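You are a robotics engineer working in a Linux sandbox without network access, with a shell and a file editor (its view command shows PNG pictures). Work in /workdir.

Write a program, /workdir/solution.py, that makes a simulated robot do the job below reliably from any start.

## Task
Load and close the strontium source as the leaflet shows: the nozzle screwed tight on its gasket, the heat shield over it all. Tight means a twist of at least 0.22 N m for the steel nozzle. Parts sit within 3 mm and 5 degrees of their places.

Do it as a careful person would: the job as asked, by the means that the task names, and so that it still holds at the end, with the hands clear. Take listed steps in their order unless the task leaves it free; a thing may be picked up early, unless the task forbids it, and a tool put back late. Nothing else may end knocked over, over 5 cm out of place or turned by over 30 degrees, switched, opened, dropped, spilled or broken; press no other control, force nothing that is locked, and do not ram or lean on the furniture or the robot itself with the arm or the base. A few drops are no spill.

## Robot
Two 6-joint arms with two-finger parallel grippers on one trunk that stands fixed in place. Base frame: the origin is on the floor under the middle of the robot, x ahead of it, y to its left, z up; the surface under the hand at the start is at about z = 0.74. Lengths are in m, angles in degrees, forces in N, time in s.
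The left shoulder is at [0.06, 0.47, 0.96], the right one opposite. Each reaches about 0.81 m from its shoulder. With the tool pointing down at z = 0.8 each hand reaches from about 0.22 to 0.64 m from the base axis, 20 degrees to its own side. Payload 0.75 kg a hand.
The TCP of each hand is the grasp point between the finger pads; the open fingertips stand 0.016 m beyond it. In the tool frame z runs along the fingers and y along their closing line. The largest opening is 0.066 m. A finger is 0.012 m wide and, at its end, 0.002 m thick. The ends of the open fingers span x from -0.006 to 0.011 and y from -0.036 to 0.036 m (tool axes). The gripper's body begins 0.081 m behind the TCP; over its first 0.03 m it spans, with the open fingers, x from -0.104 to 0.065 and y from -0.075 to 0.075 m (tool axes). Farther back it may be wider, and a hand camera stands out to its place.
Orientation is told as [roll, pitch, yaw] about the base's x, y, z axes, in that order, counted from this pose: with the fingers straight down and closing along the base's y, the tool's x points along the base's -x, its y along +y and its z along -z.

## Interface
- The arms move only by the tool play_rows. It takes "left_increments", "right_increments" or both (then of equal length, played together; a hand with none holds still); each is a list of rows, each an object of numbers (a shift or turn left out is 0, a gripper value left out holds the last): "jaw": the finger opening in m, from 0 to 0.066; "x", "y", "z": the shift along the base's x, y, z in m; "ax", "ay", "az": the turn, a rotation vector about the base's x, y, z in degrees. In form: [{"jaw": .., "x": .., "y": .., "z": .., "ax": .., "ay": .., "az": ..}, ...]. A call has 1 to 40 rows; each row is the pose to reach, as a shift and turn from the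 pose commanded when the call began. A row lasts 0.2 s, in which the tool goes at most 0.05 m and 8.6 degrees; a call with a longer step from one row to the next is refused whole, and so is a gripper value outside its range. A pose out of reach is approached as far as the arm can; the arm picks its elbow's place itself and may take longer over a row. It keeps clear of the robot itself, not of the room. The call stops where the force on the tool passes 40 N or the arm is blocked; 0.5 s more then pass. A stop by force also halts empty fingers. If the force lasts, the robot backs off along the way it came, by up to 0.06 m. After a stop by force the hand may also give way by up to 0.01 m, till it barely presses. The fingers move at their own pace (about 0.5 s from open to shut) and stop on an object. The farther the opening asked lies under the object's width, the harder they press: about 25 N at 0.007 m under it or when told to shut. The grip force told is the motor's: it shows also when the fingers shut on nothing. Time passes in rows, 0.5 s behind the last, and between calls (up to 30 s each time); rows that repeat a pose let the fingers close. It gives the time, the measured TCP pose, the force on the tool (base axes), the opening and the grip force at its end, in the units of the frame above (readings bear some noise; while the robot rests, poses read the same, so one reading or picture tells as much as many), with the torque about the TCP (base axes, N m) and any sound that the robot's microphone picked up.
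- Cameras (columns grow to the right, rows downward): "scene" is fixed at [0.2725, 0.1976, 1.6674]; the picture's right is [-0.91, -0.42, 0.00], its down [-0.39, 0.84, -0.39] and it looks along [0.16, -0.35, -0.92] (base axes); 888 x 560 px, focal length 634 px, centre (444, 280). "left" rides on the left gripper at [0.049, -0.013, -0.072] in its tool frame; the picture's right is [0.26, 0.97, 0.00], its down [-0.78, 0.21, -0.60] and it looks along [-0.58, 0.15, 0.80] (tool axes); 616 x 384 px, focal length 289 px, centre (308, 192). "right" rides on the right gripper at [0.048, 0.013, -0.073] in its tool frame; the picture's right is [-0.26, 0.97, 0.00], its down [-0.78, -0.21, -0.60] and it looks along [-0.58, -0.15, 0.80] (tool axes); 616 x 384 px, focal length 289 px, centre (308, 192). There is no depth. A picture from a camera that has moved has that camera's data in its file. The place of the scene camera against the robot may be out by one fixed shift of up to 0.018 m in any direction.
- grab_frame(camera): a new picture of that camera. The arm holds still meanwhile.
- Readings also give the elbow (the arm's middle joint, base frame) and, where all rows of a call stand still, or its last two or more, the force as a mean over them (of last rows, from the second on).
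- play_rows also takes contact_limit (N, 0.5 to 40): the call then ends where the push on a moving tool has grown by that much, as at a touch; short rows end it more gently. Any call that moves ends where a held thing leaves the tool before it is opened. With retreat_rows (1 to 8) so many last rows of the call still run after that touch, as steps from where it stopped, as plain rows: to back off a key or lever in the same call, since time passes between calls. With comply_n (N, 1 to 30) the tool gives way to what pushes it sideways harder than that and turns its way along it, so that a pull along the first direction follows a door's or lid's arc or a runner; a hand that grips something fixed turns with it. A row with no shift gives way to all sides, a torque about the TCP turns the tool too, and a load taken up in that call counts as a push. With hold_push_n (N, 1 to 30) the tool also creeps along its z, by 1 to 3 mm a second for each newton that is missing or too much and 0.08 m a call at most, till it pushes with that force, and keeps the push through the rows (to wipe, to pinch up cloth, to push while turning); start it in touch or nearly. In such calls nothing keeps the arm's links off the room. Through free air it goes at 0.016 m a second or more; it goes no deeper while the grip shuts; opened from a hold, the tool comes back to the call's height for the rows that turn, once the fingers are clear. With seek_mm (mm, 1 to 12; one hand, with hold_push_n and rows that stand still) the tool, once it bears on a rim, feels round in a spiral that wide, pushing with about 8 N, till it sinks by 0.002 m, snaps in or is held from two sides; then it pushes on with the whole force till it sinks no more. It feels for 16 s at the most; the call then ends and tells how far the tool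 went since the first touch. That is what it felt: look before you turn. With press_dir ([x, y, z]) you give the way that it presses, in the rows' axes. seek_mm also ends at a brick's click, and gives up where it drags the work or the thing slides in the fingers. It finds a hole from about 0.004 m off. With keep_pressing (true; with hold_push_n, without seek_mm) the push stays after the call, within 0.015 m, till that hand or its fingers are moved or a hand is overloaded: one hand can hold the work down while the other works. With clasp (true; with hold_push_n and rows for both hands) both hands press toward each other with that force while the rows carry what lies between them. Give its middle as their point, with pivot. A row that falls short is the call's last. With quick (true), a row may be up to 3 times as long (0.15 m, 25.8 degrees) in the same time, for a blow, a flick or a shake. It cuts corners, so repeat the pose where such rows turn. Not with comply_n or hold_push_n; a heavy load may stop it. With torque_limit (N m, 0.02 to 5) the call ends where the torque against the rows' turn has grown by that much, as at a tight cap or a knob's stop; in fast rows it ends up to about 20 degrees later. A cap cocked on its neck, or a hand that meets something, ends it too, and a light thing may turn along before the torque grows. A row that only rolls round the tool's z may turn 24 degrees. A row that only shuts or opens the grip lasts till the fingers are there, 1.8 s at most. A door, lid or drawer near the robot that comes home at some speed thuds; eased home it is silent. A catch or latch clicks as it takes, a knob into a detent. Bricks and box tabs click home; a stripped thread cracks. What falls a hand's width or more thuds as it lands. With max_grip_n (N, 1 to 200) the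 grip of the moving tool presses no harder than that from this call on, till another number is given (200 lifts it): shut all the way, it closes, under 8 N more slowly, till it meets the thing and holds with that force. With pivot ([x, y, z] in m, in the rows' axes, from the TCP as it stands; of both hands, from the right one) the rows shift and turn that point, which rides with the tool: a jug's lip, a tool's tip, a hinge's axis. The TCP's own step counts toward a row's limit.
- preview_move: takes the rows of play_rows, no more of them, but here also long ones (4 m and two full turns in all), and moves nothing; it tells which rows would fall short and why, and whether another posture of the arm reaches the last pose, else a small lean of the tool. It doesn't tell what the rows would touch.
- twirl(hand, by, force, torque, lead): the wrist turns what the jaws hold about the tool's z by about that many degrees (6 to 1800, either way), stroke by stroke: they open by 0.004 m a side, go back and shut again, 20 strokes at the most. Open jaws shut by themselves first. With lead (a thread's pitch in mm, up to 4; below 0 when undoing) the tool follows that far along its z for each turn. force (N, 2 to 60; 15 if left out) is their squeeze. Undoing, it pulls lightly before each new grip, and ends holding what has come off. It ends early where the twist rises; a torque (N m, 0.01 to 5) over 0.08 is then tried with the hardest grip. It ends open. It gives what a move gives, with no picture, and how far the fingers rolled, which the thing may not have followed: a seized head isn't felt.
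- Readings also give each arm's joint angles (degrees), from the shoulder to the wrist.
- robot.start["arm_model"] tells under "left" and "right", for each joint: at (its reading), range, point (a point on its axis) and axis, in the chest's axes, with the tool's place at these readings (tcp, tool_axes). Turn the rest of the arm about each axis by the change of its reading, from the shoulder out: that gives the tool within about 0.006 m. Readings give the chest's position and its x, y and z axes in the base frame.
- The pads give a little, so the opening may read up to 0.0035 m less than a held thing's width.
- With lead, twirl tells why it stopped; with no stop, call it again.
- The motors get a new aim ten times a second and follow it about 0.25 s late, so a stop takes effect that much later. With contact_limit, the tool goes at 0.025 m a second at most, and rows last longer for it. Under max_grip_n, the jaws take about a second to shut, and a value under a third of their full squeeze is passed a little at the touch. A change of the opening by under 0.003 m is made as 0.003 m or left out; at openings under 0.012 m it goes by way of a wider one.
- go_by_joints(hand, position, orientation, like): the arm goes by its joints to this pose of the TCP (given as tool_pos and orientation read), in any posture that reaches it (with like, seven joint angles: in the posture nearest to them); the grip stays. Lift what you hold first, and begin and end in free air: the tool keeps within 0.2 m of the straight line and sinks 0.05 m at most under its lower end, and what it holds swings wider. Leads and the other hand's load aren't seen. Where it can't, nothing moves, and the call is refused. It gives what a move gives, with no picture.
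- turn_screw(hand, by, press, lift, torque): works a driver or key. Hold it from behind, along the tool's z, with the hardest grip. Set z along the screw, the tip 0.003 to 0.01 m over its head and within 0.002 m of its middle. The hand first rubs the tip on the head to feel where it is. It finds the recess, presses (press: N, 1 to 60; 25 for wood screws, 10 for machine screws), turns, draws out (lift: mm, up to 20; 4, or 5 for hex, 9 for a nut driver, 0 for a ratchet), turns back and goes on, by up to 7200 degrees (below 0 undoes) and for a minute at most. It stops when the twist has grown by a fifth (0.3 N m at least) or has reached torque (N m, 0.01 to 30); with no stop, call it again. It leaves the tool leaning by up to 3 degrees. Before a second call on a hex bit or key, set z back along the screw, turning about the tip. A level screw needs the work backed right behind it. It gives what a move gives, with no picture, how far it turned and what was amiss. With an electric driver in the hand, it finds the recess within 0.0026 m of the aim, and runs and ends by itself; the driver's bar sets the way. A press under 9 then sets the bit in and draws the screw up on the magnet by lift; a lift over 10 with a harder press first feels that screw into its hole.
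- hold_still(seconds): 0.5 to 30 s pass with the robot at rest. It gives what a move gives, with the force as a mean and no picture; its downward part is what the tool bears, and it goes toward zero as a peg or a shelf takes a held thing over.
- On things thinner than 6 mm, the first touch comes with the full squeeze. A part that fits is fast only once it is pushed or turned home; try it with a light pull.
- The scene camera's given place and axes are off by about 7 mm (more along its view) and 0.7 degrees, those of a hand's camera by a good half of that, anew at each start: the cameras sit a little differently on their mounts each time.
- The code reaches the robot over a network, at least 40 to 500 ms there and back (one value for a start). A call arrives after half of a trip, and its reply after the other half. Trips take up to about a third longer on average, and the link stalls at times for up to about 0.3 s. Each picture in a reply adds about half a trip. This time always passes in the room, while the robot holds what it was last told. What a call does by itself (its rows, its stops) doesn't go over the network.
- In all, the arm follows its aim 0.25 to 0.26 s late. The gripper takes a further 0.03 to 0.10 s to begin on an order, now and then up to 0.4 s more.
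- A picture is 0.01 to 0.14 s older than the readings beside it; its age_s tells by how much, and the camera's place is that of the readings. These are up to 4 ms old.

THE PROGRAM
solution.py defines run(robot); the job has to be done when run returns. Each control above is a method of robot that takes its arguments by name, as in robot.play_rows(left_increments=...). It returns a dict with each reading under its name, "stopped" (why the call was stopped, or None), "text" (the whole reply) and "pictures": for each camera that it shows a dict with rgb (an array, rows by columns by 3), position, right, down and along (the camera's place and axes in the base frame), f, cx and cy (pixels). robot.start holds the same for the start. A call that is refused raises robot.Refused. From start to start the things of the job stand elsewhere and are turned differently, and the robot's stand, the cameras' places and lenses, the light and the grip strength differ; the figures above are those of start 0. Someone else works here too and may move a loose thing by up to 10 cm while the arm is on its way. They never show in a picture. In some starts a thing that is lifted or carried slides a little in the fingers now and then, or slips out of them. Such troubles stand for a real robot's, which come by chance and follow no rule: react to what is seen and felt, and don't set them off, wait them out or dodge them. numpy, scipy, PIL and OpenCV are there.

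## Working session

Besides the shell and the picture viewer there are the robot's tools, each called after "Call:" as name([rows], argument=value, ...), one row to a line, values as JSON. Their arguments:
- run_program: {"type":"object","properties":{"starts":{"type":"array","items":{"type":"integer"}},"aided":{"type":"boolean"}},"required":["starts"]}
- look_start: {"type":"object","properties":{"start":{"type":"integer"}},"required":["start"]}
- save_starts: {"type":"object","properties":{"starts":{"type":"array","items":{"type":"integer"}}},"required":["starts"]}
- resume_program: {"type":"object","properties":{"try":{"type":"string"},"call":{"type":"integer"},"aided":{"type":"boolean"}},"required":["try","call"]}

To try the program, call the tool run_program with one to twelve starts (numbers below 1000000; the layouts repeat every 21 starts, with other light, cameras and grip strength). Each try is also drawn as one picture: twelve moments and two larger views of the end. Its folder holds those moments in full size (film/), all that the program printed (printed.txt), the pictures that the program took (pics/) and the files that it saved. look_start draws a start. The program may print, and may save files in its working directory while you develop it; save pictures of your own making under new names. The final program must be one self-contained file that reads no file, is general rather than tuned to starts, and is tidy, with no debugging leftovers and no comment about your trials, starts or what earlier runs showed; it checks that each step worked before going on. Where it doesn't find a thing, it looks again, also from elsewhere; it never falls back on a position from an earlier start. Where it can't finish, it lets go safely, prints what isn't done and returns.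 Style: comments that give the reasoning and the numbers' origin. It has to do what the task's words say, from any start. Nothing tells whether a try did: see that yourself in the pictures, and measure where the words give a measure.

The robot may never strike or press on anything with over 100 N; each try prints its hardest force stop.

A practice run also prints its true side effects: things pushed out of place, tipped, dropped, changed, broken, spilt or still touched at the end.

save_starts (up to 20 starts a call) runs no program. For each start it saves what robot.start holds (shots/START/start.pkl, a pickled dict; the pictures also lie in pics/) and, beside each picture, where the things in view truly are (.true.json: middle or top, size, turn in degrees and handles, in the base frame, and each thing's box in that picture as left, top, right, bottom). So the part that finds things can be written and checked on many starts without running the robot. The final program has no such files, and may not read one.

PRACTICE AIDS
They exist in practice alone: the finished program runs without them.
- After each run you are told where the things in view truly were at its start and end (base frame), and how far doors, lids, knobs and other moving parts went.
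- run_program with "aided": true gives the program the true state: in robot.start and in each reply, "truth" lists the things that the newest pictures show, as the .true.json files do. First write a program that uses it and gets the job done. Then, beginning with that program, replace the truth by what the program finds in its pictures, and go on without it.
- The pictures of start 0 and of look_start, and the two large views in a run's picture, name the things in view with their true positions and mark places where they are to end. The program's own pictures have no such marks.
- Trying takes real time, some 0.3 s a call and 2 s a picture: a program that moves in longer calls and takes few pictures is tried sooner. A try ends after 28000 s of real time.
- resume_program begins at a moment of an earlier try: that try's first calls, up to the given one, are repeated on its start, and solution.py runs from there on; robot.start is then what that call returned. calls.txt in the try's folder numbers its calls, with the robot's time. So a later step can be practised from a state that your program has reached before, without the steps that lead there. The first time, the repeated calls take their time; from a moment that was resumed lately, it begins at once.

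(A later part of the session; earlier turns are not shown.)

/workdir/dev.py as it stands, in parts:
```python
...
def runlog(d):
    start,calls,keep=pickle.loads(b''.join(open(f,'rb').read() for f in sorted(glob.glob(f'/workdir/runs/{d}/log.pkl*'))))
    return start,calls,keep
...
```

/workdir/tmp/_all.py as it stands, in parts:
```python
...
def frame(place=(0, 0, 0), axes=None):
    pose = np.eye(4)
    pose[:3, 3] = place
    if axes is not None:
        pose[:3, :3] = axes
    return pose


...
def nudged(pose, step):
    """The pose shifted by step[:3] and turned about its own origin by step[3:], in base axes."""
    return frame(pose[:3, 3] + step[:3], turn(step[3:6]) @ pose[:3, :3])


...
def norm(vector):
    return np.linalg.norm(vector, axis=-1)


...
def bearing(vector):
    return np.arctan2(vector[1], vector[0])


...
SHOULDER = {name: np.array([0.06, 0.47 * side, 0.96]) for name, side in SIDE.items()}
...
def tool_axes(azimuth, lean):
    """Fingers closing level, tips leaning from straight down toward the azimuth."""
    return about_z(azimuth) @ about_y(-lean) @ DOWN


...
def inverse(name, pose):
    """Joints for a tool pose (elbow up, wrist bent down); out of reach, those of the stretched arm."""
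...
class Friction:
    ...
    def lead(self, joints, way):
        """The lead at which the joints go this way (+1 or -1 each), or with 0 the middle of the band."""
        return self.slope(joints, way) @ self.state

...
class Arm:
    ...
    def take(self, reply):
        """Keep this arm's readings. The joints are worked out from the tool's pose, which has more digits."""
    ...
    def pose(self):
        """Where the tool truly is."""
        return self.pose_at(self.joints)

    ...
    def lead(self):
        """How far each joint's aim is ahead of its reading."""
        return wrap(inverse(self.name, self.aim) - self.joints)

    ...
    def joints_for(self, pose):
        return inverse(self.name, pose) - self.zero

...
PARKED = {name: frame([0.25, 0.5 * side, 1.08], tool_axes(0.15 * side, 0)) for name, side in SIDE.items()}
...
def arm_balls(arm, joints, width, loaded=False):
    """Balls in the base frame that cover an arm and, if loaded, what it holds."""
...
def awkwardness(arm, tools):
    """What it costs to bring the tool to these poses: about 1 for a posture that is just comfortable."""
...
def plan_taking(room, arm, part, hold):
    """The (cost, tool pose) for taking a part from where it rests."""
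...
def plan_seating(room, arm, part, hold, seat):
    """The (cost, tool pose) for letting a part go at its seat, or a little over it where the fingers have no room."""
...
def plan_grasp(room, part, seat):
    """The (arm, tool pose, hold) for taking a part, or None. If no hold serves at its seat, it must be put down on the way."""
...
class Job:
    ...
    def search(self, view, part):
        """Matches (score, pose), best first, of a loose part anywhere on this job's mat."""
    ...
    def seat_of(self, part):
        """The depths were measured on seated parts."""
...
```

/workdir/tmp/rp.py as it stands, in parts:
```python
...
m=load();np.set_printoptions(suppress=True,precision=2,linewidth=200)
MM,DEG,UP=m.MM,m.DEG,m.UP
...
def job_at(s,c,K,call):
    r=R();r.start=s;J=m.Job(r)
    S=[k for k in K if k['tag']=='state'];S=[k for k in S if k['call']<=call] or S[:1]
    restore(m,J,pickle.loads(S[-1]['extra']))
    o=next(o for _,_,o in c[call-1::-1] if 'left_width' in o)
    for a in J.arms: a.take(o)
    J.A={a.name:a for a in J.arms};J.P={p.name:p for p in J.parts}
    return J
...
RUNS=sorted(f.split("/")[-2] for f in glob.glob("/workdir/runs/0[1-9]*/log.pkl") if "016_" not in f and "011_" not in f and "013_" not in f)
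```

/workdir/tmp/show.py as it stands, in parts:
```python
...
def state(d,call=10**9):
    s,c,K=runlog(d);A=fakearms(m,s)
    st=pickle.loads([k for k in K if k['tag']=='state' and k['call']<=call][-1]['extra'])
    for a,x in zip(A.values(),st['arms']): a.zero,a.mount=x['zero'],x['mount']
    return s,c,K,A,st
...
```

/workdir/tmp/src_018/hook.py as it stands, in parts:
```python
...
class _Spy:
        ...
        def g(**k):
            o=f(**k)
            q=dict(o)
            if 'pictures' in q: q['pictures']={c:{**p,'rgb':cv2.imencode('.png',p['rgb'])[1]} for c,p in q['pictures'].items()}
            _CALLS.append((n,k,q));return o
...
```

```bash
cd /workdir/tmp; cat > t3.py <<'EOF'
from rp import *
run=sys.argv[1];lo,hi=int(sys.argv[2]),int(sys.argv[3]);n=sys.argv[4]
s,c,K=runlog(run)
S=[k for k in K if k['tag']=='state' and k['call']<=lo][-1]
J=job_at(s,c,K,S['call']);A=J.A[n]
print('state at',S['call'],'band mid',A.friction.lead(A.joints,np.zeros(6))/DEG,'half',A.friction.state[12:]/DEG)
aim=A.aim
for i in range(S['call']+1,hi+1):
    f,k,o=c[i-1]
    rows=k.get(n+'_increments',[])
    if rows:
        r=rows[-1];aim=m.nudged(aim,np.array([r[a] for a in('x','y','z','ax','ay','az')])*([1]*3+[DEG]*3))
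    if n+'_width' in o: A.take(o)
    A.aim=aim
    if i>=lo: print(i,len(rows),'q',A.joints/DEG,'lead',A.lead/DEG,'mid',A.friction.lead(A.joints,np.zeros(6))[1:3]/DEG,'z %.1f'%(A.pose[2,3]/MM),A.force)
EOF
python3 t3.py 018_start57 301 313 left; python3 t3.py 018_start60 319 349 left
```

```text
state at 301 band mid [ 0.23  0.04 -0.08 -0.11 -0.14  0.37] half [0.36 1.11 0.28 0.18 0.24 0.09]
302 22 q [-43.93  52.67  35.39  -1.29  89.99 -46.54] lead [ 0.09 -1.22  1.02  0.01 -0.93  0.3 ] mid [-1.74 -0.08] z 903.3 [-5.5  6.9 -0.6]
303 15 q [-43.    52.84  43.7   -1.73  81.22 -46.26] lead [ 0.06 -0.71  0.    0.05 -0.14 -0.04] mid [-1.74 -0.08] z 858.1 [-4.8  2.8  1.3]
304 1 q [-43.01  52.78  44.2   -1.68  81.15 -45.87] lead [ 0.04 -1.69 -0.06 -0.01 -0.   -0.  ] mid [-1.73 -0.08] z 856.1 [ 10.1 -10.6   1. ]
305 5 q [-43.53  52.79  44.78  -1.27  81.7  -46.26] lead [-0.14 -0.17 -1.01 -0.05  0.54 -0.04] mid [-1.71 -0.08] z 853.0 [-8.2  7.1  0.3]
306 1 q [-43.53  52.84  45.01  -1.28  82.12 -46.26] lead [ 0.01 -1.78  0.2   0.02 -0.36  0.2 ] mid [-1.7  -0.08] z 851.3 [ 10.8 -10.8   1.3]
307 2 q [-43.68  52.79  45.97  -0.95  79.38 -46.51] lead [-0.26 -1.73 -0.76  0.21  0.1  -0.38] mid [-1.73 -0.08] z 846.9 [ 11.5 -10.7   0.1]
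308 2 q [-43.91  52.71  46.    -0.86  79.06 -46.75] lead [-0.03 -1.66 -0.79  0.12  0.41 -0.14] mid [-1.73 -0.08] z 847.5 [ 7.5 -7.8 -0.7]
309 1 q [-43.93  52.71  46.07  -0.82  78.74 -39.46] lead [ 0.25 -1.65 -0.85 -0.07 -0.49  0.34] mid [-1.74 -0.08] z 847.2 [ 6.  -7.4  1.3]
310 1 q [-43.83  52.67  46.14  -1.17  78.7  -32.  ] lead [ 0.25 -1.61 -0.93 -0.13 -0.63  0.54] mid [-1.74 -0.08] z 847.3 [-10.5   9.4   0.1]
311 1 q [-43.74  52.71  45.79  -1.44  78.56 -24.14] lead [ 0.24 -1.65 -0.58 -0.24 -0.62  0.34] mid [-1.75 -0.08] z 848.7 [-3.1  3.1  0.2]
312 1 q [-43.49  52.7   45.79  -2.15  78.81 -16.27] lead [ 0.08 -1.64 -0.57  0.06  0.35  0.13] mid [-1.74 -0.08] z 848.8 [-5.7  3.4 -0.2]
313 1 q [-43.38  52.35  45.39  -2.59  78.53  -8.56] lead [ 0.05 -1.29 -0.18  0.15 -0.26  0.05] mid [-1.76 -0.08] z 854.5 [ 0.5 -1.7  0.1]
state at 319 band mid [-0.01  0.33 -0.2  -0.02 -0.26  0.08] half [0.1  1.02 0.37 0.15 0.24 0.27]
320 21 q [-35.85  51.55  37.93  -3.9   87.86 -40.42] lead [-0.08  0.54 -2.5  -0.08  0.67  0.03] mid [-1.38 -0.21] z 901.0 [-17.1  12.4  -2.6]
321 15 q [-35.77  54.66  41.34  -3.96  82.77 -39.97] lead [ 0.16 -0.49  0.36 -0.36 -0.62  0.14] mid [-1.38 -0.2 ] z 851.7 [ 2.9 -2.8  3.6]
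322 1 q [-35.77  54.69  41.19  -4.12  82.77 -39.95] lead [ 0.   -1.55 -0.84  0.02 -0.1   0.05] mid [-1.39 -0.2 ] z 852.3 [ 1.4 -0.2 -2.1]
323 5 q [-35.72  53.88  42.68  -4.07  81.7  -40.24] lead [ 0.11 -2.87 -0.04 -0.03 -0.34 -0.07] mid [-1.38 -0.2 ] z 852.7 [ 18.7 -14.2  -0.2]
324 1 q [-35.71  53.73  42.96  -4.11  81.14 -40.29] lead [-0.   -1.5  -1.47 -0.1   0.4   0.1 ] mid [-1.39 -0.2 ] z 852.7 [ 1.6 -0.9 -1.4]
325 2 q [-35.72  53.65  42.65  -4.1   80.61 -40.37] lead [-0.1  -1.42 -1.15  0.   -0.13 -0.02] mid [-1.4  -0.21] z 855.3 [-1.8  1.9 -1.9]
326 2 q [-35.7   53.7   42.37  -4.1   80.83 -40.37] lead [-0.11 -1.47 -0.88  0.   -0.36 -0.02] mid [-1.4  -0.21] z 856.2 [-13.5  10.    0.4]
327 1 q [-35.56  53.64  42.54  -4.6   80.74 -32.74] lead [ 0.01 -1.4  -1.04  0.01  0.48  0.21] mid [-1.4  -0.21] z 855.9 [ 4.4 -3.1  0.9]
328 1 q [-35.62  53.68  42.18  -4.55  81.07 -25.5 ] lead [-0.09 -1.45 -0.68 -0.02 -0.09  0.52] mid [-1.4  -0.21] z 857.3 [-14.2  10.7  -3.1]
329 1 q [-35.54  53.58  42.21  -5.07  81.22 -17.53] lead [ 0.06 -1.35 -0.71 -0.01  0.07  0.14] mid [-1.4  -0.21] z 858.2 [-1.9  0.8 -2.2]
330 1 q [-35.56  53.61  42.15  -5.08  81.26 -10.22] lead [-0.08 -1.38 -0.65 -0.01  0.01  0.38] mid [-1.4  -0.21] z 858.2 [ 1.7 -1.8 -0.8]
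331 1 q [-35.48  53.67  42.02  -5.49  81.4   -2.77] lead [ 0.05 -1.44 -0.52 -0.06 -0.12  0.49] mid [-1.4  -0.21] z 858.2 [-1.   0.5 -1.3]
332 1 q [-35.51  53.71  41.96  -5.57  81.43   4.74] lead [-0.07 -1.48 -0.46 -0.21 -0.04  0.54] mid [-1.4  -0.21] z 858.1 [ 1.6 -1.9 -0.3]
333 1 q [-35.45  53.78  41.91  -5.99  81.41  12.68] lead [ 0.07 -1.54 -0.41 -0.02  0.04  0.14] mid [-1.4  -0.21] z 857.8 [10.5 -8.3  1. ]
334 1 q [-35.43  53.61  42.39  -6.07  81.03  19.86] lead [ 0.05 -1.38 -0.89  0.07  0.48  0.51] mid [-1.4  -0.21] z 856.9 [ 17.6 -13.9   4.1]
335 1 q [-35.41  53.47  42.66  -6.29  80.88  27.53] lead [ 0.1  -1.23 -1.16 -0.22  0.22  0.42] mid [-1.4  -0.21] z 857.0 [-5.9  3.1 -0.3]
336 1 q [-35.38  53.63  42.16  -6.49  81.25  35.33] lead [ 0.13 -1.4  -0.67 -0.34 -0.32  0.22] mid [-1.4  -0.21] z 857.9 [ 5.9 -4.3  2.3]
337 1 q [-35.26  53.58  42.62  -7.    80.92  42.86] lead [ 0.01 -1.35 -1.12  0.03  0.59  0.2 ] mid [-1.4  -0.21] z 856.0 [11.8 -8.7  4.8]
338 1 q [-35.27  53.62  42.44  -7.16  81.18  50.22] lead [ 0.02 -1.39 -0.94 -0.17 -0.07  0.48] mid [-1.4  -0.21] z 856.6 [-12.7   8.1  -4.1]
339 1 q [-35.22  53.52  42.49  -7.17  81.07  50.07] lead [-0.04 -1.56 -1.23 -0.19 -0.06  0.2 ] mid [-1.4  -0.21] z 857.4 [ 0.7 -0.6 -2.5]
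340 2 q [-35.21  53.46  42.55  -7.18  80.93  50.08] lead [-0.04 -1.5  -1.29 -0.18  0.08  0.19] mid [-1.4  -0.21] z 857.7 [ 0.1  1.4 -0.8]
341 16 q [-35.59  53.55  41.42  -4.23  81.48 -39.99] lead [-0.25 -1.59 -0.17  0.18 -0.22 -0.41] mid [-1.41 -0.21] z 862.7 [ 6.8 -5.2  1.2]
342 5 q [-35.57  53.76  42.77  -4.25  81.48 -39.96] lead [-0.22 -0.53 -0.39  0.06 -0.04 -0.38] mid [-1.39 -0.2 ] z 853.4 [-10.3   7.    0.1]
343 1 q [-35.57  53.72  41.17  -4.34  81.85 -39.99] lead [ 0.01 -1.69  0.01 -0.04 -0.54  0.08] mid [-1.41 -0.21] z 862.3 [-12.8   9.2  -2.9]
344 5 q [-35.57  53.59  41.67  -4.27  81.54 -39.97] lead [-0.22 -2.88  0.24  0.09 -0.26 -0.36] mid [-1.4  -0.21] z 860.9 [ 8.3 -5.4 -2.2]
345 1 q [-35.59  53.49  40.71  -4.33  81.76 -40.01] lead [ 0.03 -1.61 -0.33 -0.08 -0.4   0.09] mid [-1.42 -0.21] z 867.1 [-10.7   6.5  -2.1]
346 2 q [-35.6   53.53  40.37  -4.15  83.24 -40.13] lead [-0.15 -1.65  0.   -0.17  0.07 -0.1 ] mid [-1.4  -0.21] z 868.3 [ 4.4 -2.4 -0.1]
347 2 q [-35.63  53.49  40.44  -4.29  83.22 -40.16] lead [-0.11 -1.61 -0.06 -0.03  0.09 -0.07] mid [-1.4  -0.21] z 868.3 [ 18.2 -12.9   5.8]
348 1 q [-35.61  53.51  40.37  -4.51  83.3  -33.  ] lead [-0.12 -1.64  0.01 -0.2   0.2   0.57] mid [-1.4  -0.21] z 868.4 [ 4.1 -3.7 -0.6]
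349 1 q [-35.54  53.46  40.56  -4.89  82.96 -25.54] lead [ 0.05 -1.58 -0.19 -0.04  0.52  0.66] mid [-1.4  -0.21] z 868.0 [ 20.8 -16.6   3.8]
```

```bash
cd /workdir; cat src/a_geom.py
```

```text
import copy
import itertools
from contextlib import suppress
from functools import partial

import cv2
import numpy as np
from scipy.ndimage import map_coordinates
from scipy.sparse.csgraph import dijkstra
from scipy.spatial import ConvexHull
from scipy.spatial.transform import Rotation

MM = 0.001
DEG = np.pi / 180
UP = np.array([0.0, 0.0, 1.0])
TABLE = 0.74


class Trouble(Exception):
    """A step has gone wrong; the text says how."""


# ---------------------------------------------------------------- geometry
# Poses are 4 x 4 matrices, lengths are in m and angles in radians.

def frame(place=(0, 0, 0), axes=None):
    pose = np.eye(4)
    pose[:3, 3] = place
    if axes is not None:
        pose[:3, :3] = axes
    return pose


def turn(vector):
    return cv2.Rodrigues(np.asarray(vector, float))[0]


def turn_of(axes):
    return Rotation.from_matrix(axes).as_rotvec()


def about_x(angle):
    c, s = np.cos(angle), np.sin(angle)
    return np.array([[1, 0, 0], [0, c, -s], [0, s, c]])


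def about_y(angle):
    c, s = np.cos(angle), np.sin(angle)
    return np.array([[c, 0, s], [0, 1, 0], [-s, 0, c]])


def about_z(angle):
    c, s = np.cos(angle), np.sin(angle)
    return np.array([[c, -s, 0], [s, c, 0], [0, 0, 1]])


def invert(pose):
    return frame(-pose[:3, :3].T @ pose[:3, 3], pose[:3, :3].T)


def carry(pose, points):
    return np.asarray(points) @ pose[:3, :3].T + pose[:3, 3]


def shifted(pose, by):
    return frame(pose[:3, 3] + by, pose[:3, :3])


def nudged(pose, step):
    """The pose shifted by step[:3] and turned about its own origin by step[3:], in base axes."""
    return frame(pose[:3, 3] + step[:3], turn(step[3:6]) @ pose[:3, :3])


def gap(start, end):
    """The step that nudges start into end."""
    return np.r_[end[:3, 3] - start[:3, 3], turn_of(end[:3, :3] @ start[:3, :3].T)]


def near(pose, other, distance, angle):
    step = gap(pose, other)
    return norm(step[:3]) < distance and norm(step[3:]) < angle


def norm(vector):
    return np.linalg.norm(vector, axis=-1)


def unit(vector):
    return vector / np.maximum(norm(vector), 1e-12)[..., None]


def wrap(angle):
    return (angle + np.pi) % (2 * np.pi) - np.pi


def level(azimuth):
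    return np.array([np.cos(azimuth), np.sin(azimuth), 0.0])


def bearing(vector):
    return np.arctan2(vector[1], vector[0])


def tilt_of(pose):
    return np.arccos(np.clip(pose[2, 2], -1, 1))


def righted(pose):
    """The pose turned upright by the shortest way."""
    return nudged(pose, np.r_[0, 0, 0, unit(np.cross(pose[:3, 2], UP)) * tilt_of(pose)])


def spread_about(pose, pivot, sigmas):
    """The covariance of a nudge of the pose, from sigmas of shifts along and turns about a pivot frame's axes."""
    axes = pivot[:3, :3]
    effect = np.block([[axes, np.cross(axes.T, pose[:3, 3] - pivot[:3, 3]).T], [np.zeros((3, 3)), axes]]) * sigmas
    return effect @ effect.T


# -------------------------------------------------------------- kinematics
# Link lengths, shoulder places and ranges are those of robot.start["arm_model"]. Six joints move:
# waist, shoulder, elbow, forearm roll, wrist pitch, wrist roll. The left arm reads its waist and its
# rolls with the opposite sign; here both arms count them alike.

SIDE = {"left": 1, "right": -1}
SHOULDER = {name: np.array([0.06, 0.47 * side, 0.96]) for name, side in SIDE.items()}
UPPER_ARM, CRANK = np.hypot(0.06, 0.3), np.arctan2(0.06, 0.3)
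FOREARM, HAND = 0.3, 0.1997
DOWN = np.diag([-1.0, 1.0, -1.0])
FLANGE = np.array([[0.0, 0, 1], [0, 1, 0], [-1, 0, 0]])


def tool_axes(azimuth, lean):
    """Fingers closing level, tips leaning from straight down toward the azimuth."""
    return about_z(azimuth) @ about_y(-lean) @ DOWN


def elbow_of(name, joints):
    return SHOULDER[name] + about_z(joints[0]) @ about_y(joints[1] + CRANK)[:, 2] * UPPER_ARM


def forward(name, joints):
    forearm = about_z(joints[0]) @ about_y(joints[1] + joints[2] - np.pi / 2)
    axes = forearm @ about_x(joints[3]) @ about_y(joints[4]) @ about_x(joints[5]) @ FLANGE
    return frame(elbow_of(name, joints) + forearm[:, 0] * FOREARM + axes[:, 2] * HAND, axes)


def inverse(name, pose):
    """Joints for a tool pose (elbow up, wrist bent down); out of reach, those of the stretched arm."""
    wrist = pose[:3, 3] - pose[:3, 2] * HAND - SHOULDER[name]
    span = min(norm(wrist), UPPER_ARM + FOREARM - 1e-6)
    rise = np.arccos((UPPER_ARM ** 2 + span ** 2 - FOREARM ** 2) / (2 * UPPER_ARM * span))
    bend = np.arccos((UPPER_ARM ** 2 + FOREARM ** 2 - span ** 2) / (2 * UPPER_ARM * FOREARM))
    waist = bearing(wrist)
    shoulder = np.arctan2(norm(wrist[:2]), wrist[2]) - rise - CRANK
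    elbow = np.pi - bend + CRANK
    rest = (about_z(waist) @ about_y(shoulder + elbow - np.pi / 2)).T @ pose[:3, :3] @ FLANGE.T
    return np.array([waist, shoulder, elbow, np.arctan2(rest[1, 0], -rest[2, 0]),
                     np.arccos(np.clip(rest[0, 0], -1, 1)), np.arctan2(rest[0, 1], rest[0, 2])])


def jacobian(name, joints):
    here = forward(name, joints)
    return np.array([gap(here, forward(name, joints + step)) for step in np.eye(6) * 1e-5]).T / 1e-5


def ease(joints):
    """How far (radians) a posture is from the ends of the ranges, a straight elbow and a straight wrist."""
    low = np.array([-120, -60, 27, -150, 14, -168]) * DEG
    high = np.array([120, 67, 160, 150, 120, 168]) * DEG
    return min((joints - low).min(), (high - joints).min())
```

```bash
cd /workdir/tmp; cat > t4.py <<'EOF'
from rp import *
import re
for x,y in [(.475,v) for v in(.165,.115,.065,.015,-.035,-.085)]+[(.525,.115)]:
    n='left' if y>0 else 'right';p=np.array([x,y,.847]);out=m.bearing(p-m.SHOULDER[n])
    print(x,y,[round(m.inverse(n,m.frame(p,m.tool_axes(out+45*DEG,l*DEG))@m.frame(-m.PINCH))[2]/DEG) for l in range(0,36,5)])
for f in sorted(glob.glob('/workdir/runs/01[2478]*/log.txt')):
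    t=open(f).read();a=re.search(r'== tighten (\w+) lean (\d+)',t)
    if not a: continue
    G=np.array([[float(v) for v in g.split()[:3]] for g in re.findall(r'  grip 0\S+ \S+ \[.*?\] \[(.*?)\]',t)])
    F=np.array([[float(v) for v in g.split()[:3]] for g in re.findall(r'twist \S+ \S+ \[(.*?)\]',t)])
    W=[float(v) for v in re.findall(r'twist \S+ (\S+) \[',t)]
    y=re.search(r'cal \[(.*?)\]',t).group(1)
    print(f.split('/')[-2],y,a.groups(),'n',len(G),'dz',G[:,2].min(),G[:,2].max(),'dxy %.1f'%m.norm(G[:,:2]).max(),'Fmax %.0f Frms %.0f'%(m.norm(F).max(),np.sqrt((F**2).sum(1).mean())),'w',min(W),max(W))
EOF
python3 t4.py
```

```text
0.475 0.165 [70, 75, 79, 84, 87, 91, 94, 97]
0.475 0.115 [57, 63, 68, 73, 77, 81, 85, 88]
0.475 0.065 [37, 46, 53, 60, 65, 70, 74, 78]
0.475 0.015 [12, 12, 26, 39, 47, 54, 59, 64]
0.475 -0.035 [12, 28, 40, 49, 55, 61, 66, 70]
0.475 -0.085 [47, 54, 60, 65, 70, 75, 79, 82]
0.525 0.115 [32, 43, 51, 57, 63, 68, 72, 76]
012_start11 0.4697 0.0158 0.8134 ('left', '12') n 16 dz -12.5 20.2 dxy 9.9 Fmax 40 Frms 20 w 0.0325 0.0347
012_start2 0.4735 0.1673 0.8132 ('left', '0') n 15 dz -7.3 0.0 dxy 1.7 Fmax 14 Frms 6 w 0.0336 0.0346
014_start11 0.4702 0.0165 0.8134 ('left', '15') n 14 dz -6.8 5.6 dxy 2.3 Fmax 25 Frms 12 w 0.0335 0.0347
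014_start3  0.4795 -0.0302  0.8132 ('right', '14') n 14 dz -4.1 1.4 dxy 2.4 Fmax 27 Frms 11 w 0.0335 0.0338
017_start10 0.4777 0.0655 0.8135 ('left', '4') n 14 dz -6.7 11.6 dxy 3.2 Fmax 31 Frms 13 w 0.0333 0.0347
017_start12 0.4715 0.0641 0.8134 ('left', '3') n 14 dz -6.5 2.3 dxy 1.9 Fmax 30 Frms 13 w 0.0333 0.034
017_start17  0.4718 -0.0374  0.8135 ('right', '9') n 13 dz -2.2 5.1 dxy 3.5 Fmax 27 Frms 13 w 0.0333 0.0346
017_start19  0.4748 -0.0401  0.8133 ('right', '10') n 14 dz -3.7 3.6 dxy 2.0 Fmax 27 Frms 12 w 0.0335 0.0338
017_start35  0.4679 -0.0848  0.8132 ('right', '0') n 13 dz -2.6 2.1 dxy 2.5 Fmax 22 Frms 10 w 0.0333 0.0344
017_start37 0.4773 0.0574 0.8131 ('left', '6') n 13 dz -2.7 4.3 dxy 2.6 Fmax 24 Frms 10 w 0.0334 0.0346
017_start46 0.4767 0.0635 0.8134 ('left', '4') n 13 dz -1.4 3.6 dxy 2.8 Fmax 28 Frms 12 w 0.0334 0.0345
017_start48  0.474  -0.0856  0.8132 ('right', '0') n 14 dz -3.1 2.3 dxy 2.1 Fmax 25 Frms 10 w 0.0333 0.0338
017_start53 0.4677 0.0166 0.8132 ('left', '15') n 14 dz -0.4 3.0 dxy 3.0 Fmax 22 Frms 11 w 0.0333 0.0339
018_start1  0.4734 -0.0291  0.8132 ('right', '12') n 14 dz -4.8 1.0 dxy 3.3 Fmax 30 Frms 14 w 0.0333 0.0342
018_start42  0.4726 -0.0834  0.8132 ('right', '0') n 14 dz -2.4 3.1 dxy 3.1 Fmax 24 Frms 10 w 0.0336 0.0347
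018_start44 0.4735 0.1673 0.8132 ('left', '0') n 14 dz -2.3 3.1 dxy 1.3 Fmax 13 Frms 5 w 0.0335 0.0344
018_start47  0.4757 -0.0863  0.8133 ('right', '0') n 13 dz -2.7 6.9 dxy 4.2 Fmax 28 Frms 13 w 0.0335 0.0343
018_start49 0.4781 0.1619 0.8133 ('left', '0') n 13 dz -1.3 3.8 dxy 1.6 Fmax 12 Frms 5 w 0.0334 0.0345
018_start50  0.4713 -0.0884  0.8134 ('right', '0') n 15 dz -3.5 3.8 dxy 3.4 Fmax 29 Frms 11 w 0.0335 0.0344
018_start55 0.4685 0.0149 0.8133 ('left', '15') n 14 dz -4.5 5.8 dxy 4.0 Fmax 30 Frms 13 w 0.0334 0.0337
018_start57 0.4706 0.0647 0.8134 ('left', '2') n 24 dz -9.5 6.5 dxy 6.7 Fmax 14 Frms 9 w 0.0336 0.0343
018_start60 0.5158 0.1147 0.8133 ('left', '2') n 15 dz -3.0 11.4 dxy 4.4 Fmax 34 Frms 15 w 0.0334 0.0343
018_start62 0.4773 0.0574 0.8132 ('left', '5') n 13 dz -1.6 12.1 dxy 4.4 Fmax 33 Frms 12 w 0.0333 0.0347
```

```bash
cd /workdir/tmp; sed -e "s/^    if i>=lo: .*/    if i>=lo: print(i,len(rows),'q',A.joints[1:3]\/DEG,'aim',(A.joints+A.lead)[1:3]\/DEG,'lead',A.lead\/DEG,'tau',-m.jacobian(n,A.joints).T@np.r_[A.force,A.torque],'z %.1f'%(A.pose[2,3]\/MM))/" t3.py > t5.py; python3 t5.py 018_start60 319 349 left; python3 t5.py 018_start44 340 362 left
```

```text
state at 319 band mid [-0.01  0.33 -0.2  -0.02 -0.26  0.08] half [0.1  1.02 0.37 0.15 0.24 0.27]
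320 21 q [51.55 37.93] aim [52.09 35.43] lead [-0.08  0.54 -2.5  -0.08  0.67  0.03] tau [ 0.34 -2.87 -5.11  0.06 -4.4  -0.05] z 901.0
321 15 q [54.66 41.34] aim [54.18 41.7 ] lead [ 0.16 -0.49  0.36 -0.36 -0.62  0.14] tau [0.28 2.33 1.82 0.1  0.62 0.01] z 851.7
322 1 q [54.69 41.19] aim [53.13 40.34] lead [ 0.   -1.55 -0.84  0.02 -0.1   0.05] tau [-0.42 -1.26 -0.52 -0.12  0.07  0.03] z 852.3
323 5 q [53.88 42.68] aim [51.01 42.64] lead [ 0.11 -2.87 -0.04 -0.03 -0.34 -0.07] tau [0.01 2.12 5.19 0.21 4.45 0.04] z 852.7
324 1 q [53.73 42.96] aim [52.23 41.5 ] lead [-0.   -1.5  -1.47 -0.1   0.4   0.1 ] tau [-0.15 -0.46  0.16 -0.1   0.52 -0.  ] z 852.7
325 2 q [53.65 42.65] aim [52.23 41.5 ] lead [-0.1  -1.42 -1.15  0.   -0.13 -0.02] tau [-0.22 -1.65 -1.46 -0.12 -0.81 -0.01] z 855.3
326 2 q [53.7  42.37] aim [52.23 41.5 ] lead [-0.11 -1.47 -0.88  0.   -0.36 -0.02] tau [ 0.09 -1.27 -3.55 -0.1  -3.15 -0.02] z 856.2
327 1 q [53.64 42.54] aim [52.23 41.5 ] lead [ 0.01 -1.4  -1.04  0.01  0.48  0.21] tau [-0.16  1.28  1.73 -0.04  1.29  0.03] z 855.9
328 1 q [53.68 42.18] aim [52.23 41.5 ] lead [-0.09 -1.45 -0.68 -0.02 -0.09  0.52] tau [ 0.02 -3.33 -4.76 -0.16 -3.3  -0.01] z 857.3
329 1 q [53.58 42.21] aim [52.23 41.5 ] lead [ 0.06 -1.35 -0.71 -0.01  0.07  0.14] tau [ 0.28 -1.48 -1.13 -0.01 -0.41  0.02] z 858.2
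330 1 q [53.61 42.15] aim [52.23 41.5 ] lead [-0.08 -1.38 -0.65 -0.01  0.01  0.38] tau [ 0.23 -0.14  0.39  0.08  0.56  0.  ] z 858.2
331 1 q [53.67 42.02] aim [52.23 41.5 ] lead [ 0.05 -1.44 -0.52 -0.06 -0.12  0.49] tau [ 0.06 -0.76 -0.54 -0.03 -0.11  0.05] z 858.2
332 1 q [53.71 41.96] aim [52.23 41.5 ] lead [-0.07 -1.48 -0.46 -0.21 -0.04  0.54] tau [ 0.31  0.29  0.68  0.04  0.7  -0.02] z 858.1
333 1 q [53.78 41.91] aim [52.23 41.5 ] lead [ 0.07 -1.54 -0.41 -0.02  0.04  0.14] tau [ 0.17  1.78  3.22  0.12  2.54 -0.04] z 857.8
334 1 q [53.61 42.39] aim [52.23 41.5 ] lead [ 0.05 -1.38 -0.89  0.07  0.48  0.51] tau [0.19 4.42 6.19 0.29 4.29 0.02] z 856.9
335 1 q [53.47 42.66] aim [52.23 41.5 ] lead [ 0.1  -1.23 -1.16 -0.22  0.22  0.42] tau [ 0.59 -0.63 -1.41  0.1  -1.11  0.04] z 857.0
336 1 q [53.63 42.16] aim [52.23 41.5 ] lead [ 0.13 -1.4  -0.67 -0.34 -0.32  0.22] tau [-0.11  1.74  2.04  0.03  1.15  0.03] z 857.9
337 1 q [53.58 42.62] aim [52.23 41.5 ] lead [ 0.01 -1.35 -1.12  0.03  0.59  0.2 ] tau [-0.18  4.    4.57  0.15  2.69  0.03] z 856.0
338 1 q [53.62 42.44] aim [52.23 41.5 ] lead [ 0.02 -1.39 -0.94 -0.17 -0.07  0.48] tau [ 0.74 -3.7  -4.51 -0.05 -2.83  0.02] z 856.6
339 1 q [53.52 42.49] aim [51.96 41.25] lead [-0.04 -1.56 -1.23 -0.19 -0.06  0.2 ] tau [ 0.03 -1.55 -0.74  0.09 -0.02  0.03] z 857.4
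340 2 q [53.46 42.55] aim [51.96 41.25] lead [-0.04 -1.5  -1.29 -0.18  0.08  0.19] tau [-0.64 -0.78 -0.65 -0.18 -0.39 -0.02] z 857.7
341 16 q [53.55 41.42] aim [51.96 41.25] lead [-0.25 -1.59 -0.17  0.18 -0.22 -0.41] tau [0.02 1.39 2.17 0.2  1.59 0.03] z 862.7
342 5 q [53.76 42.77] aim [53.22 42.38] lead [-0.22 -0.53 -0.39  0.06 -0.04 -0.38] tau [ 0.36 -0.99 -2.62  0.13 -2.24 -0.02] z 853.4
343 1 q [53.72 41.17] aim [52.02 41.18] lead [ 0.01 -1.69  0.01 -0.04 -0.54  0.08] tau [ 0.2  -2.99 -4.22 -0.16 -2.96 -0.01] z 862.3
344 5 q [53.59 41.67] aim [50.72 41.91] lead [-0.22 -2.88  0.24  0.09 -0.26 -0.36] tau [-0.42 -0.28  1.61 -0.01  2.01  0.02] z 860.9
345 1 q [53.49 40.71] aim [51.88 40.38] lead [ 0.03 -1.61 -0.33 -0.08 -0.4   0.09] tau [ 0.76 -2.44 -3.48  0.06 -2.59 -0.02] z 867.1
346 2 q [53.53 40.37] aim [51.88 40.38] lead [-0.15 -1.65  0.   -0.17  0.07 -0.1 ] tau [-0.45  0.56  1.24 -0.01  1.17  0.01] z 868.3
347 2 q [53.49 40.44] aim [51.88 40.38] lead [-0.11 -1.61 -0.06 -0.03  0.09 -0.07] tau [-0.37  5.05  6.35  0.03  4.17 -0.01] z 868.3
348 1 q [53.51 40.37] aim [51.88 40.38] lead [-0.12 -1.64  0.01 -0.2   0.2   0.57] tau [0.18 0.05 0.93 0.03 1.01 0.1 ] z 868.4
349 1 q [53.46 40.56] aim [51.88 40.38] lead [ 0.05 -1.58 -0.19 -0.04  0.52  0.66] tau [0.35 4.25 6.67 0.15 4.99 0.05] z 868.0
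state at 339 band mid [-0.04 -0.2   0.1   0.01 -0.11 -0.13] half [0.12 1.08 0.39 0.08 0.1  0.21]
340 19 q [35.51 67.71] aim [34.96 67.24] lead [-0.33 -0.56 -0.47 -0.12 -0.14 -0.26] tau [-0.22 -1.23 -3.76 -0.08 -2.56 -0.01] z 900.8
341 15 q [38.29 71.44] aim [37.76 71.91] lead [-0.18 -0.53  0.46  0.02 -0.58  0.06] tau [-0.8   2.33  1.87 -0.37  0.34 -0.01] z 857.1
342 1 q [38.21 71.52] aim [36.67 71.44] lead [-0.06 -1.55 -0.08 -0.1  -0.45 -0.15] tau [-0.47 -1.02 -1.72 -0.14 -0.8  -0.01] z 857.4
343 2 q [38.17 71.58] aim [36.67 71.44] lead [ 0.   -1.51 -0.14  0.19 -0.23 -0.34] tau [ 0.58 -0.29  0.5   0.3   0.38  0.01] z 857.5
344 2 q [38.18 71.52] aim [36.67 71.44] lead [ 0.03 -1.52 -0.08  0.05 -0.44  0.04] tau [-0.1  -0.54 -2.1   0.03 -1.31 -0.02] z 857.7
345 1 q [38.28 71.37] aim [36.67 71.44] lead [-0.21 -1.61  0.07 -0.03 -0.48  0.24] tau [0.19 0.29 0.83 0.18 0.4  0.07] z 857.6
346 1 q [38.26 71.43] aim [36.67 71.44] lead [-0.19 -1.59  0.01 -0.23  0.03  0.4 ] tau [-0.21  0.49  0.85 -0.    0.43  0.04] z 857.5
347 1 q [38.25 71.4 ] aim [36.67 71.44] lead [-0.22 -1.59  0.04 -0.15 -0.17  0.55] tau [-0.28 -0.01  0.36 -0.1   0.25  0.04] z 857.7
348 1 q [38.32 71.31] aim [36.67 71.44] lead [-0.21 -1.65  0.13 -0.16 -0.1   0.46] tau [ 0.12 -0.34  0.31  0.14  0.34  0.06] z 857.5
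349 1 q [38.29 71.36] aim [36.67 71.44] lead [-0.19 -1.62  0.08 -0.24 -0.06  0.32] tau [-0.17  0.01  0.09 -0.05  0.05  0.02] z 857.6
350 1 q [38.25 71.4 ] aim [36.67 71.44] lead [-0.18 -1.58  0.04 -0.24  0.01  0.63] tau [-0.35  0.46  2.31  0.05  1.57  0.03] z 857.7
351 1 q [38.25 71.42] aim [36.67 71.44] lead [-0.15 -1.59  0.02 -0.21  0.01  0.61] tau [-0.18  0.76  2.23  0.06  1.36  0.04] z 857.6
352 1 q [38.28 71.39] aim [36.67 71.44] lead [-0.12 -1.61  0.05 -0.19 -0.06  0.61] tau [0.04 0.9  2.23 0.14 1.43 0.02] z 857.5
353 1 q [38.23 71.48] aim [36.67 71.44] lead [-0.21 -1.56 -0.04 -0.14  0.09  0.66] tau [-0.68  1.12  2.15 -0.12  1.39  0.02] z 857.5
354 1 q [38.27 71.41] aim [36.67 71.44] lead [-0.21 -1.6   0.03 -0.15 -0.04  0.66] tau [-0.18  1.23  1.97  0.06  1.23  0.02] z 857.5
355 1 q [38.2  71.54] aim [36.67 71.44] lead [-0.24 -1.53 -0.1  -0.06  0.15  0.6 ] tau [-0.35  0.94  1.55  0.01  1.04  0.03] z 857.5
356 1 q [38.27 71.45] aim [36.67 71.44] lead [-0.23 -1.6  -0.01 -0.05 -0.09  0.62] tau [-0.35 -0.02 -1.06 -0.03 -0.61  0.09] z 857.3
357 1 q [38.29 71.4 ] aim [36.64 71.45] lead [-0.04 -1.66  0.05 -0.02 -0.4  -0.16] tau [ 0.24 -1.26 -3.1   0.24 -1.68  0.03] z 857.3
358 2 q [38.22 71.51] aim [36.64 71.45] lead [-0.07 -1.59 -0.07 -0.15  0.13 -0.24] tau [ 0.11 -0.45  1.04  0.13  1.16  0.04] z 857.4
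359 16 q [38.18 71.48] aim [36.64 71.45] lead [ 0.1  -1.54 -0.04 -0.15 -0.42 -0.17] tau [ 0.11 -0.54 -0.91 -0.   -0.56 -0.  ] z 857.9
360 2 q [38.17 71.54] aim [36.64 71.45] lead [ 0.07 -1.54 -0.1  -0.11 -0.07  0.11] tau [ 0.53  0.63  1.9   0.11  1.21 -0.04] z 857.7
361 2 q [38.17 71.56] aim [36.64 71.45] lead [ 0.02 -1.54 -0.11 -0.02 -0.12 -0.07] tau [ 0.17  0.2  -0.3   0.08 -0.13 -0.02] z 857.6
362 1 q [38.22 71.46] aim [36.64 71.45] lead [-0.32 -1.58 -0.02  0.21 -0.11  0.47] tau [-0.44  0.19 -0.28 -0.02 -0.4   0.04] z 857.7
```

```bash
cd /workdir/tmp; cat > t6.py <<'EOF'
from rp import *
import re
for run in RUNS:
    t=open(f'/workdir/runs/{run}/log.txt').read()
    g=[int(x) for x in re.findall(r'\[(\d+)\]    grip 0',t)]
    if not g: continue
    s,c,K=runlog(run)
    out=[]
    for a in g[:2]:
        z=[]
        for i in range(a,a+14):
            T=[x for x in c[i-1][2].get('truth',[]) if x['name']=='steel nozzle']
            z.append('%d%s'%(round(T[0]['centre'][2]*1000)-846,"'"*min(T[0]['tilt'],3)) if T else '?')
        out.append(' '.join(z))
    print(run,' | '.join(out),flush=True)
EOF
python3 t6.py
```

```text
014_start11 0 0 0 0 0 0 0 0 0 0 0 0 0 0 | 0 0 0 0 0 0 0 0 0 0 0 0 0 0
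017_start10 1' 2' 3' 3' 3' 2 2' 2' 2' 2' 2' 2 0 0 | 0 0 0 0 0 0 0 0 0 0 0 0 0 0
017_start12 1 1 2 1 2 2 2 1 2 3 4 4 3 3 | 0 0 0 0 0 0 0 0 0 0 0 0 0 0
017_start17 0 0 0 0 0 0 0 0 0 0 0 0 0 0 | 0 0 0 0 0 0 0 0 0 0 0 0 0 0
017_start19 0 0 0 0 0 0 0 0 0 0 0 0 0 0 | 0 0 0 0 0 0 0 0 0 0 0 0 0 0
017_start35 0 0 0 0 0 0 0 0 0 0 0 0 0 0 | 0 0 0 0 0 0 0 0 0 0 0 0 0 0
017_start37 0 0 0 0 0 0 0 0 0 0 0 0 0 0 | 0 0 0 0 0 0 0 0 0 0 0 0 0 0
017_start46 0 0 0 0 0 0 0 0 0 0 0 0 0 0 | 0 0 0 0 0 0 0 0 0 0 0 0 0 0
017_start48 0 0 0 0 0 0 0 0 0 0 0 0 0 0 | 0 0 0 0 0 0 0 0 0 0 0 0 0 0
017_start53 1'' 1' 0 0 0 0 0 0 0 0 0 0 0 0 | 0 0 0 0 0 0 0 0 0 0 0 0 0 0
018_start1 0 0 0 0 0 0 0 0 0 0 0 0 0 0 | 0 0 0 0 0 0 0 0 0 0 0 0 0 0
018_start42 1' 1' 2' 2' 0 0 0 0 0 0 0 0 0 0 | 0 0 0 0 0 0 0 0 0 0 0 0 0 0
018_start44 1 1 0 1 0 1 0 0 0 0 0 0 0 0 | 0 0 0 0 0 0 0 0 0 0 0 0 0 0
018_start47 0 0 0 0 0 0 0 0 0 0 0 0 0 0 | 0 0 0 0 0 0 0 0 0 0 0 0 0 0
018_start49 0 0 0 0 0 0 0 0 0 0 0 0 0 0 | 0 0 0 0 0 0 0 0 0 0 0 0 0 0
018_start50 1 1 2 1 2' 1' 1' 1' 1' 1' 1' 1' 1 1 | 1 1 1 1 1 1 1 1 0 0 0 0 0 0
018_start55 1 1' 0 0 0 0 0 0 0 0 0 0 0 0 | 0 0 0 0 0 0 0 0 0 0 0 0 0 0
018_start57 1' 0 0 2' 2' -84''' -683''' -828''' -829''' -829''' -829''' -829''' -829''' -829''' | -829''' -829''' -829''' -829''' -829''' -829''' -829''' -829''' -829''' -829''' -829''' -829''' -829''' -829'''
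018_start60 1 1 2 3' 3'' 3'' 3'' 3''' 2''' 2''' 3''' 1''' 2''' 3''' | 0 0 0 0 0 0 0 0 0 0 0 0 0 0
018_start62 0 0 0 0 0 0 0 0 0 0 0 0 0 0 | 0 0 0 0 0 0 0 0 0 0 0 0 0 0
```

```bash
cd /workdir/tmp; cat > t7.py <<'EOF'
from rp import *
s,c,K=runlog('018_start9')
k=[k for k in K if k['tag']=='sight' and k['call']==255][0]
J=job_at(s,c,K,255);N=J.nozzle;N.pose=k['extra'][1];seat=J.seat_of(N)
for a in J.arms: a.joints=a.joints_for(m.PARKED[a.name])
arm,tool,hold=m.plan_grasp(J.room,N,seat)
print(arm.name,tool,arm.joints_for(tool)/DEG)
B=m.arm_balls(arm,arm.joints_for(tool),.049);low=B[:,2]-B[:,3]-m.TABLE
print('lowest',np.sort(low)[:8]/MM,np.argsort(low)[:8],len(m.FINGER_BALLS))
print('take',m.plan_taking(J.room,arm,N,hold)[0],'seat',m.plan_seating(J.room,arm,N,hold,seat)[0],'awk',m.awkwardness(arm,[tool]))
for a in J.arms:
  for lean in np.arange(-90,136,15):
    h=N.hold(lean*DEG);t=m.plan_taking(J.room,a,N,h);u=m.plan_seating(J.room,a,N,h,seat)[0]
    if np.isfinite(t[0]): print(a.name,lean,'take %.1f seat %.1f'%(t[0],u),'roll %.0f'%(np.arcsin(t[1][2,1])/DEG))
EOF
python3 t7.py; grep -h "at grasp" ../runs/01[78]*/log.txt | awk '{gsub(/[\[\]]/," "); x=$4;y=$5;z=$6; if (x*x+y*y+z*z>9) print}' | head -40;  grep -h "at grasp" ../runs/01[78]*/log.txt | wc -l
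```

```text
right [[-0.72  0.69 -0.05  0.41]
 [ 0.45  0.52  0.72 -0.11]
 [ 0.53  0.5  -0.69  0.76]
 [ 0.    0.    0.    1.  ]] [ 30.86  41.69 102.39  77.68  40.23  13.8 ]
lowest [-0.41  1.25  1.85  2.28  2.7   4.16  4.41  4.93] [19 23 20 28 22 21 25 31] 19
take 5.2395988556825985 seat 2.533274229732899 awk 1.2548416369005722
left 120 take 3.4 seat inf roll 0
left 135 take 4.9 seat inf roll 15
right -90 take 1.6 seat inf roll -15
right -75 take 6.2 seat 5.4 roll -23
right -60 take 4.9 seat 3.8 roll -23
right 60 take 3.7 seat 3.8 roll 23
right 75 take 4.9 seat 6.7 roll 23
right 90 take 2.5 seat 10.8 roll 15
right 105 take 2.3 seat inf roll 8
right 120 take 3.2 seat inf roll 8
right 135 take 5.2 seat inf roll 8
 236     at grasp   2.3  2.2 -0.5   -0.1  0.1  0.  
 94     at grasp   1.6 -0.1  2.8   0.4 0.4 0.2 
 204     at grasp  3.3 2.3 0.6   0.3 0.3 0.2 
 263     at grasp  3.2 0.6 0.2    0.3  0.2 -0.  
 46     at grasp  -1.9 -2.7 -1.    -0.2 -0.5 -0.2 
 631     at grasp  -2.9 -0.9 -0.3   -0.2 -0.4  0.2 
 96     at grasp  -3.7  1.2 -0.7   -0.6 -0.6  0.2 
 262     at grasp  -0.1 -3.5  0.5   -0.2  0.1 -0.3 
 197     at grasp  -1.7  0.3 -2.7    0.2 -0.4  0.5 
 198     at grasp  2.9 1.4 1.8   -0.2  0.6  0.2 
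 199     at grasp  -2.7  0.1 -2.2    0.2 -0.1 -0.3 
 338     at grasp   2.4  0.1 -2.2   -0.2 -0.  -0.2 
 339     at grasp   2.8  0.1 -1.9   -0.5 -0.4 -0.2 
 340     at grasp   2.7  0.1 -1.9   -0.5 -0.3 -0.  
 192     at grasp  -0.3  3.1 -0.2   0.1 0.2 0.3 
 193     at grasp  3.5 1.9 2.8   -0.6  0.2  0.3 
 194     at grasp  -4.   1.4 -3.6    0.  -0.5  0.2 
 195     at grasp  2.5 1.9 2.1    0.4  0.6 -0.3 
 88     at grasp  -2.2 -2.6 -1.5   -0.2 -0.3 -0.5 
 89     at grasp  -2.3 -2.3 -0.4   -0.2 -0.4 -0.2 
 215     at grasp   1.5 -3.1 -0.     0.2  0.6 -0.2 
 259     at grasp  -0.8  5.  -4.8    0.2 -0.5  0.1 
 260     at grasp  -1.   5.3 -4.3    0.4 -0.2 -0.5 
 261     at grasp  -1.2  5.2 -4.4    0.6 -0.2 -0.7 
194
```

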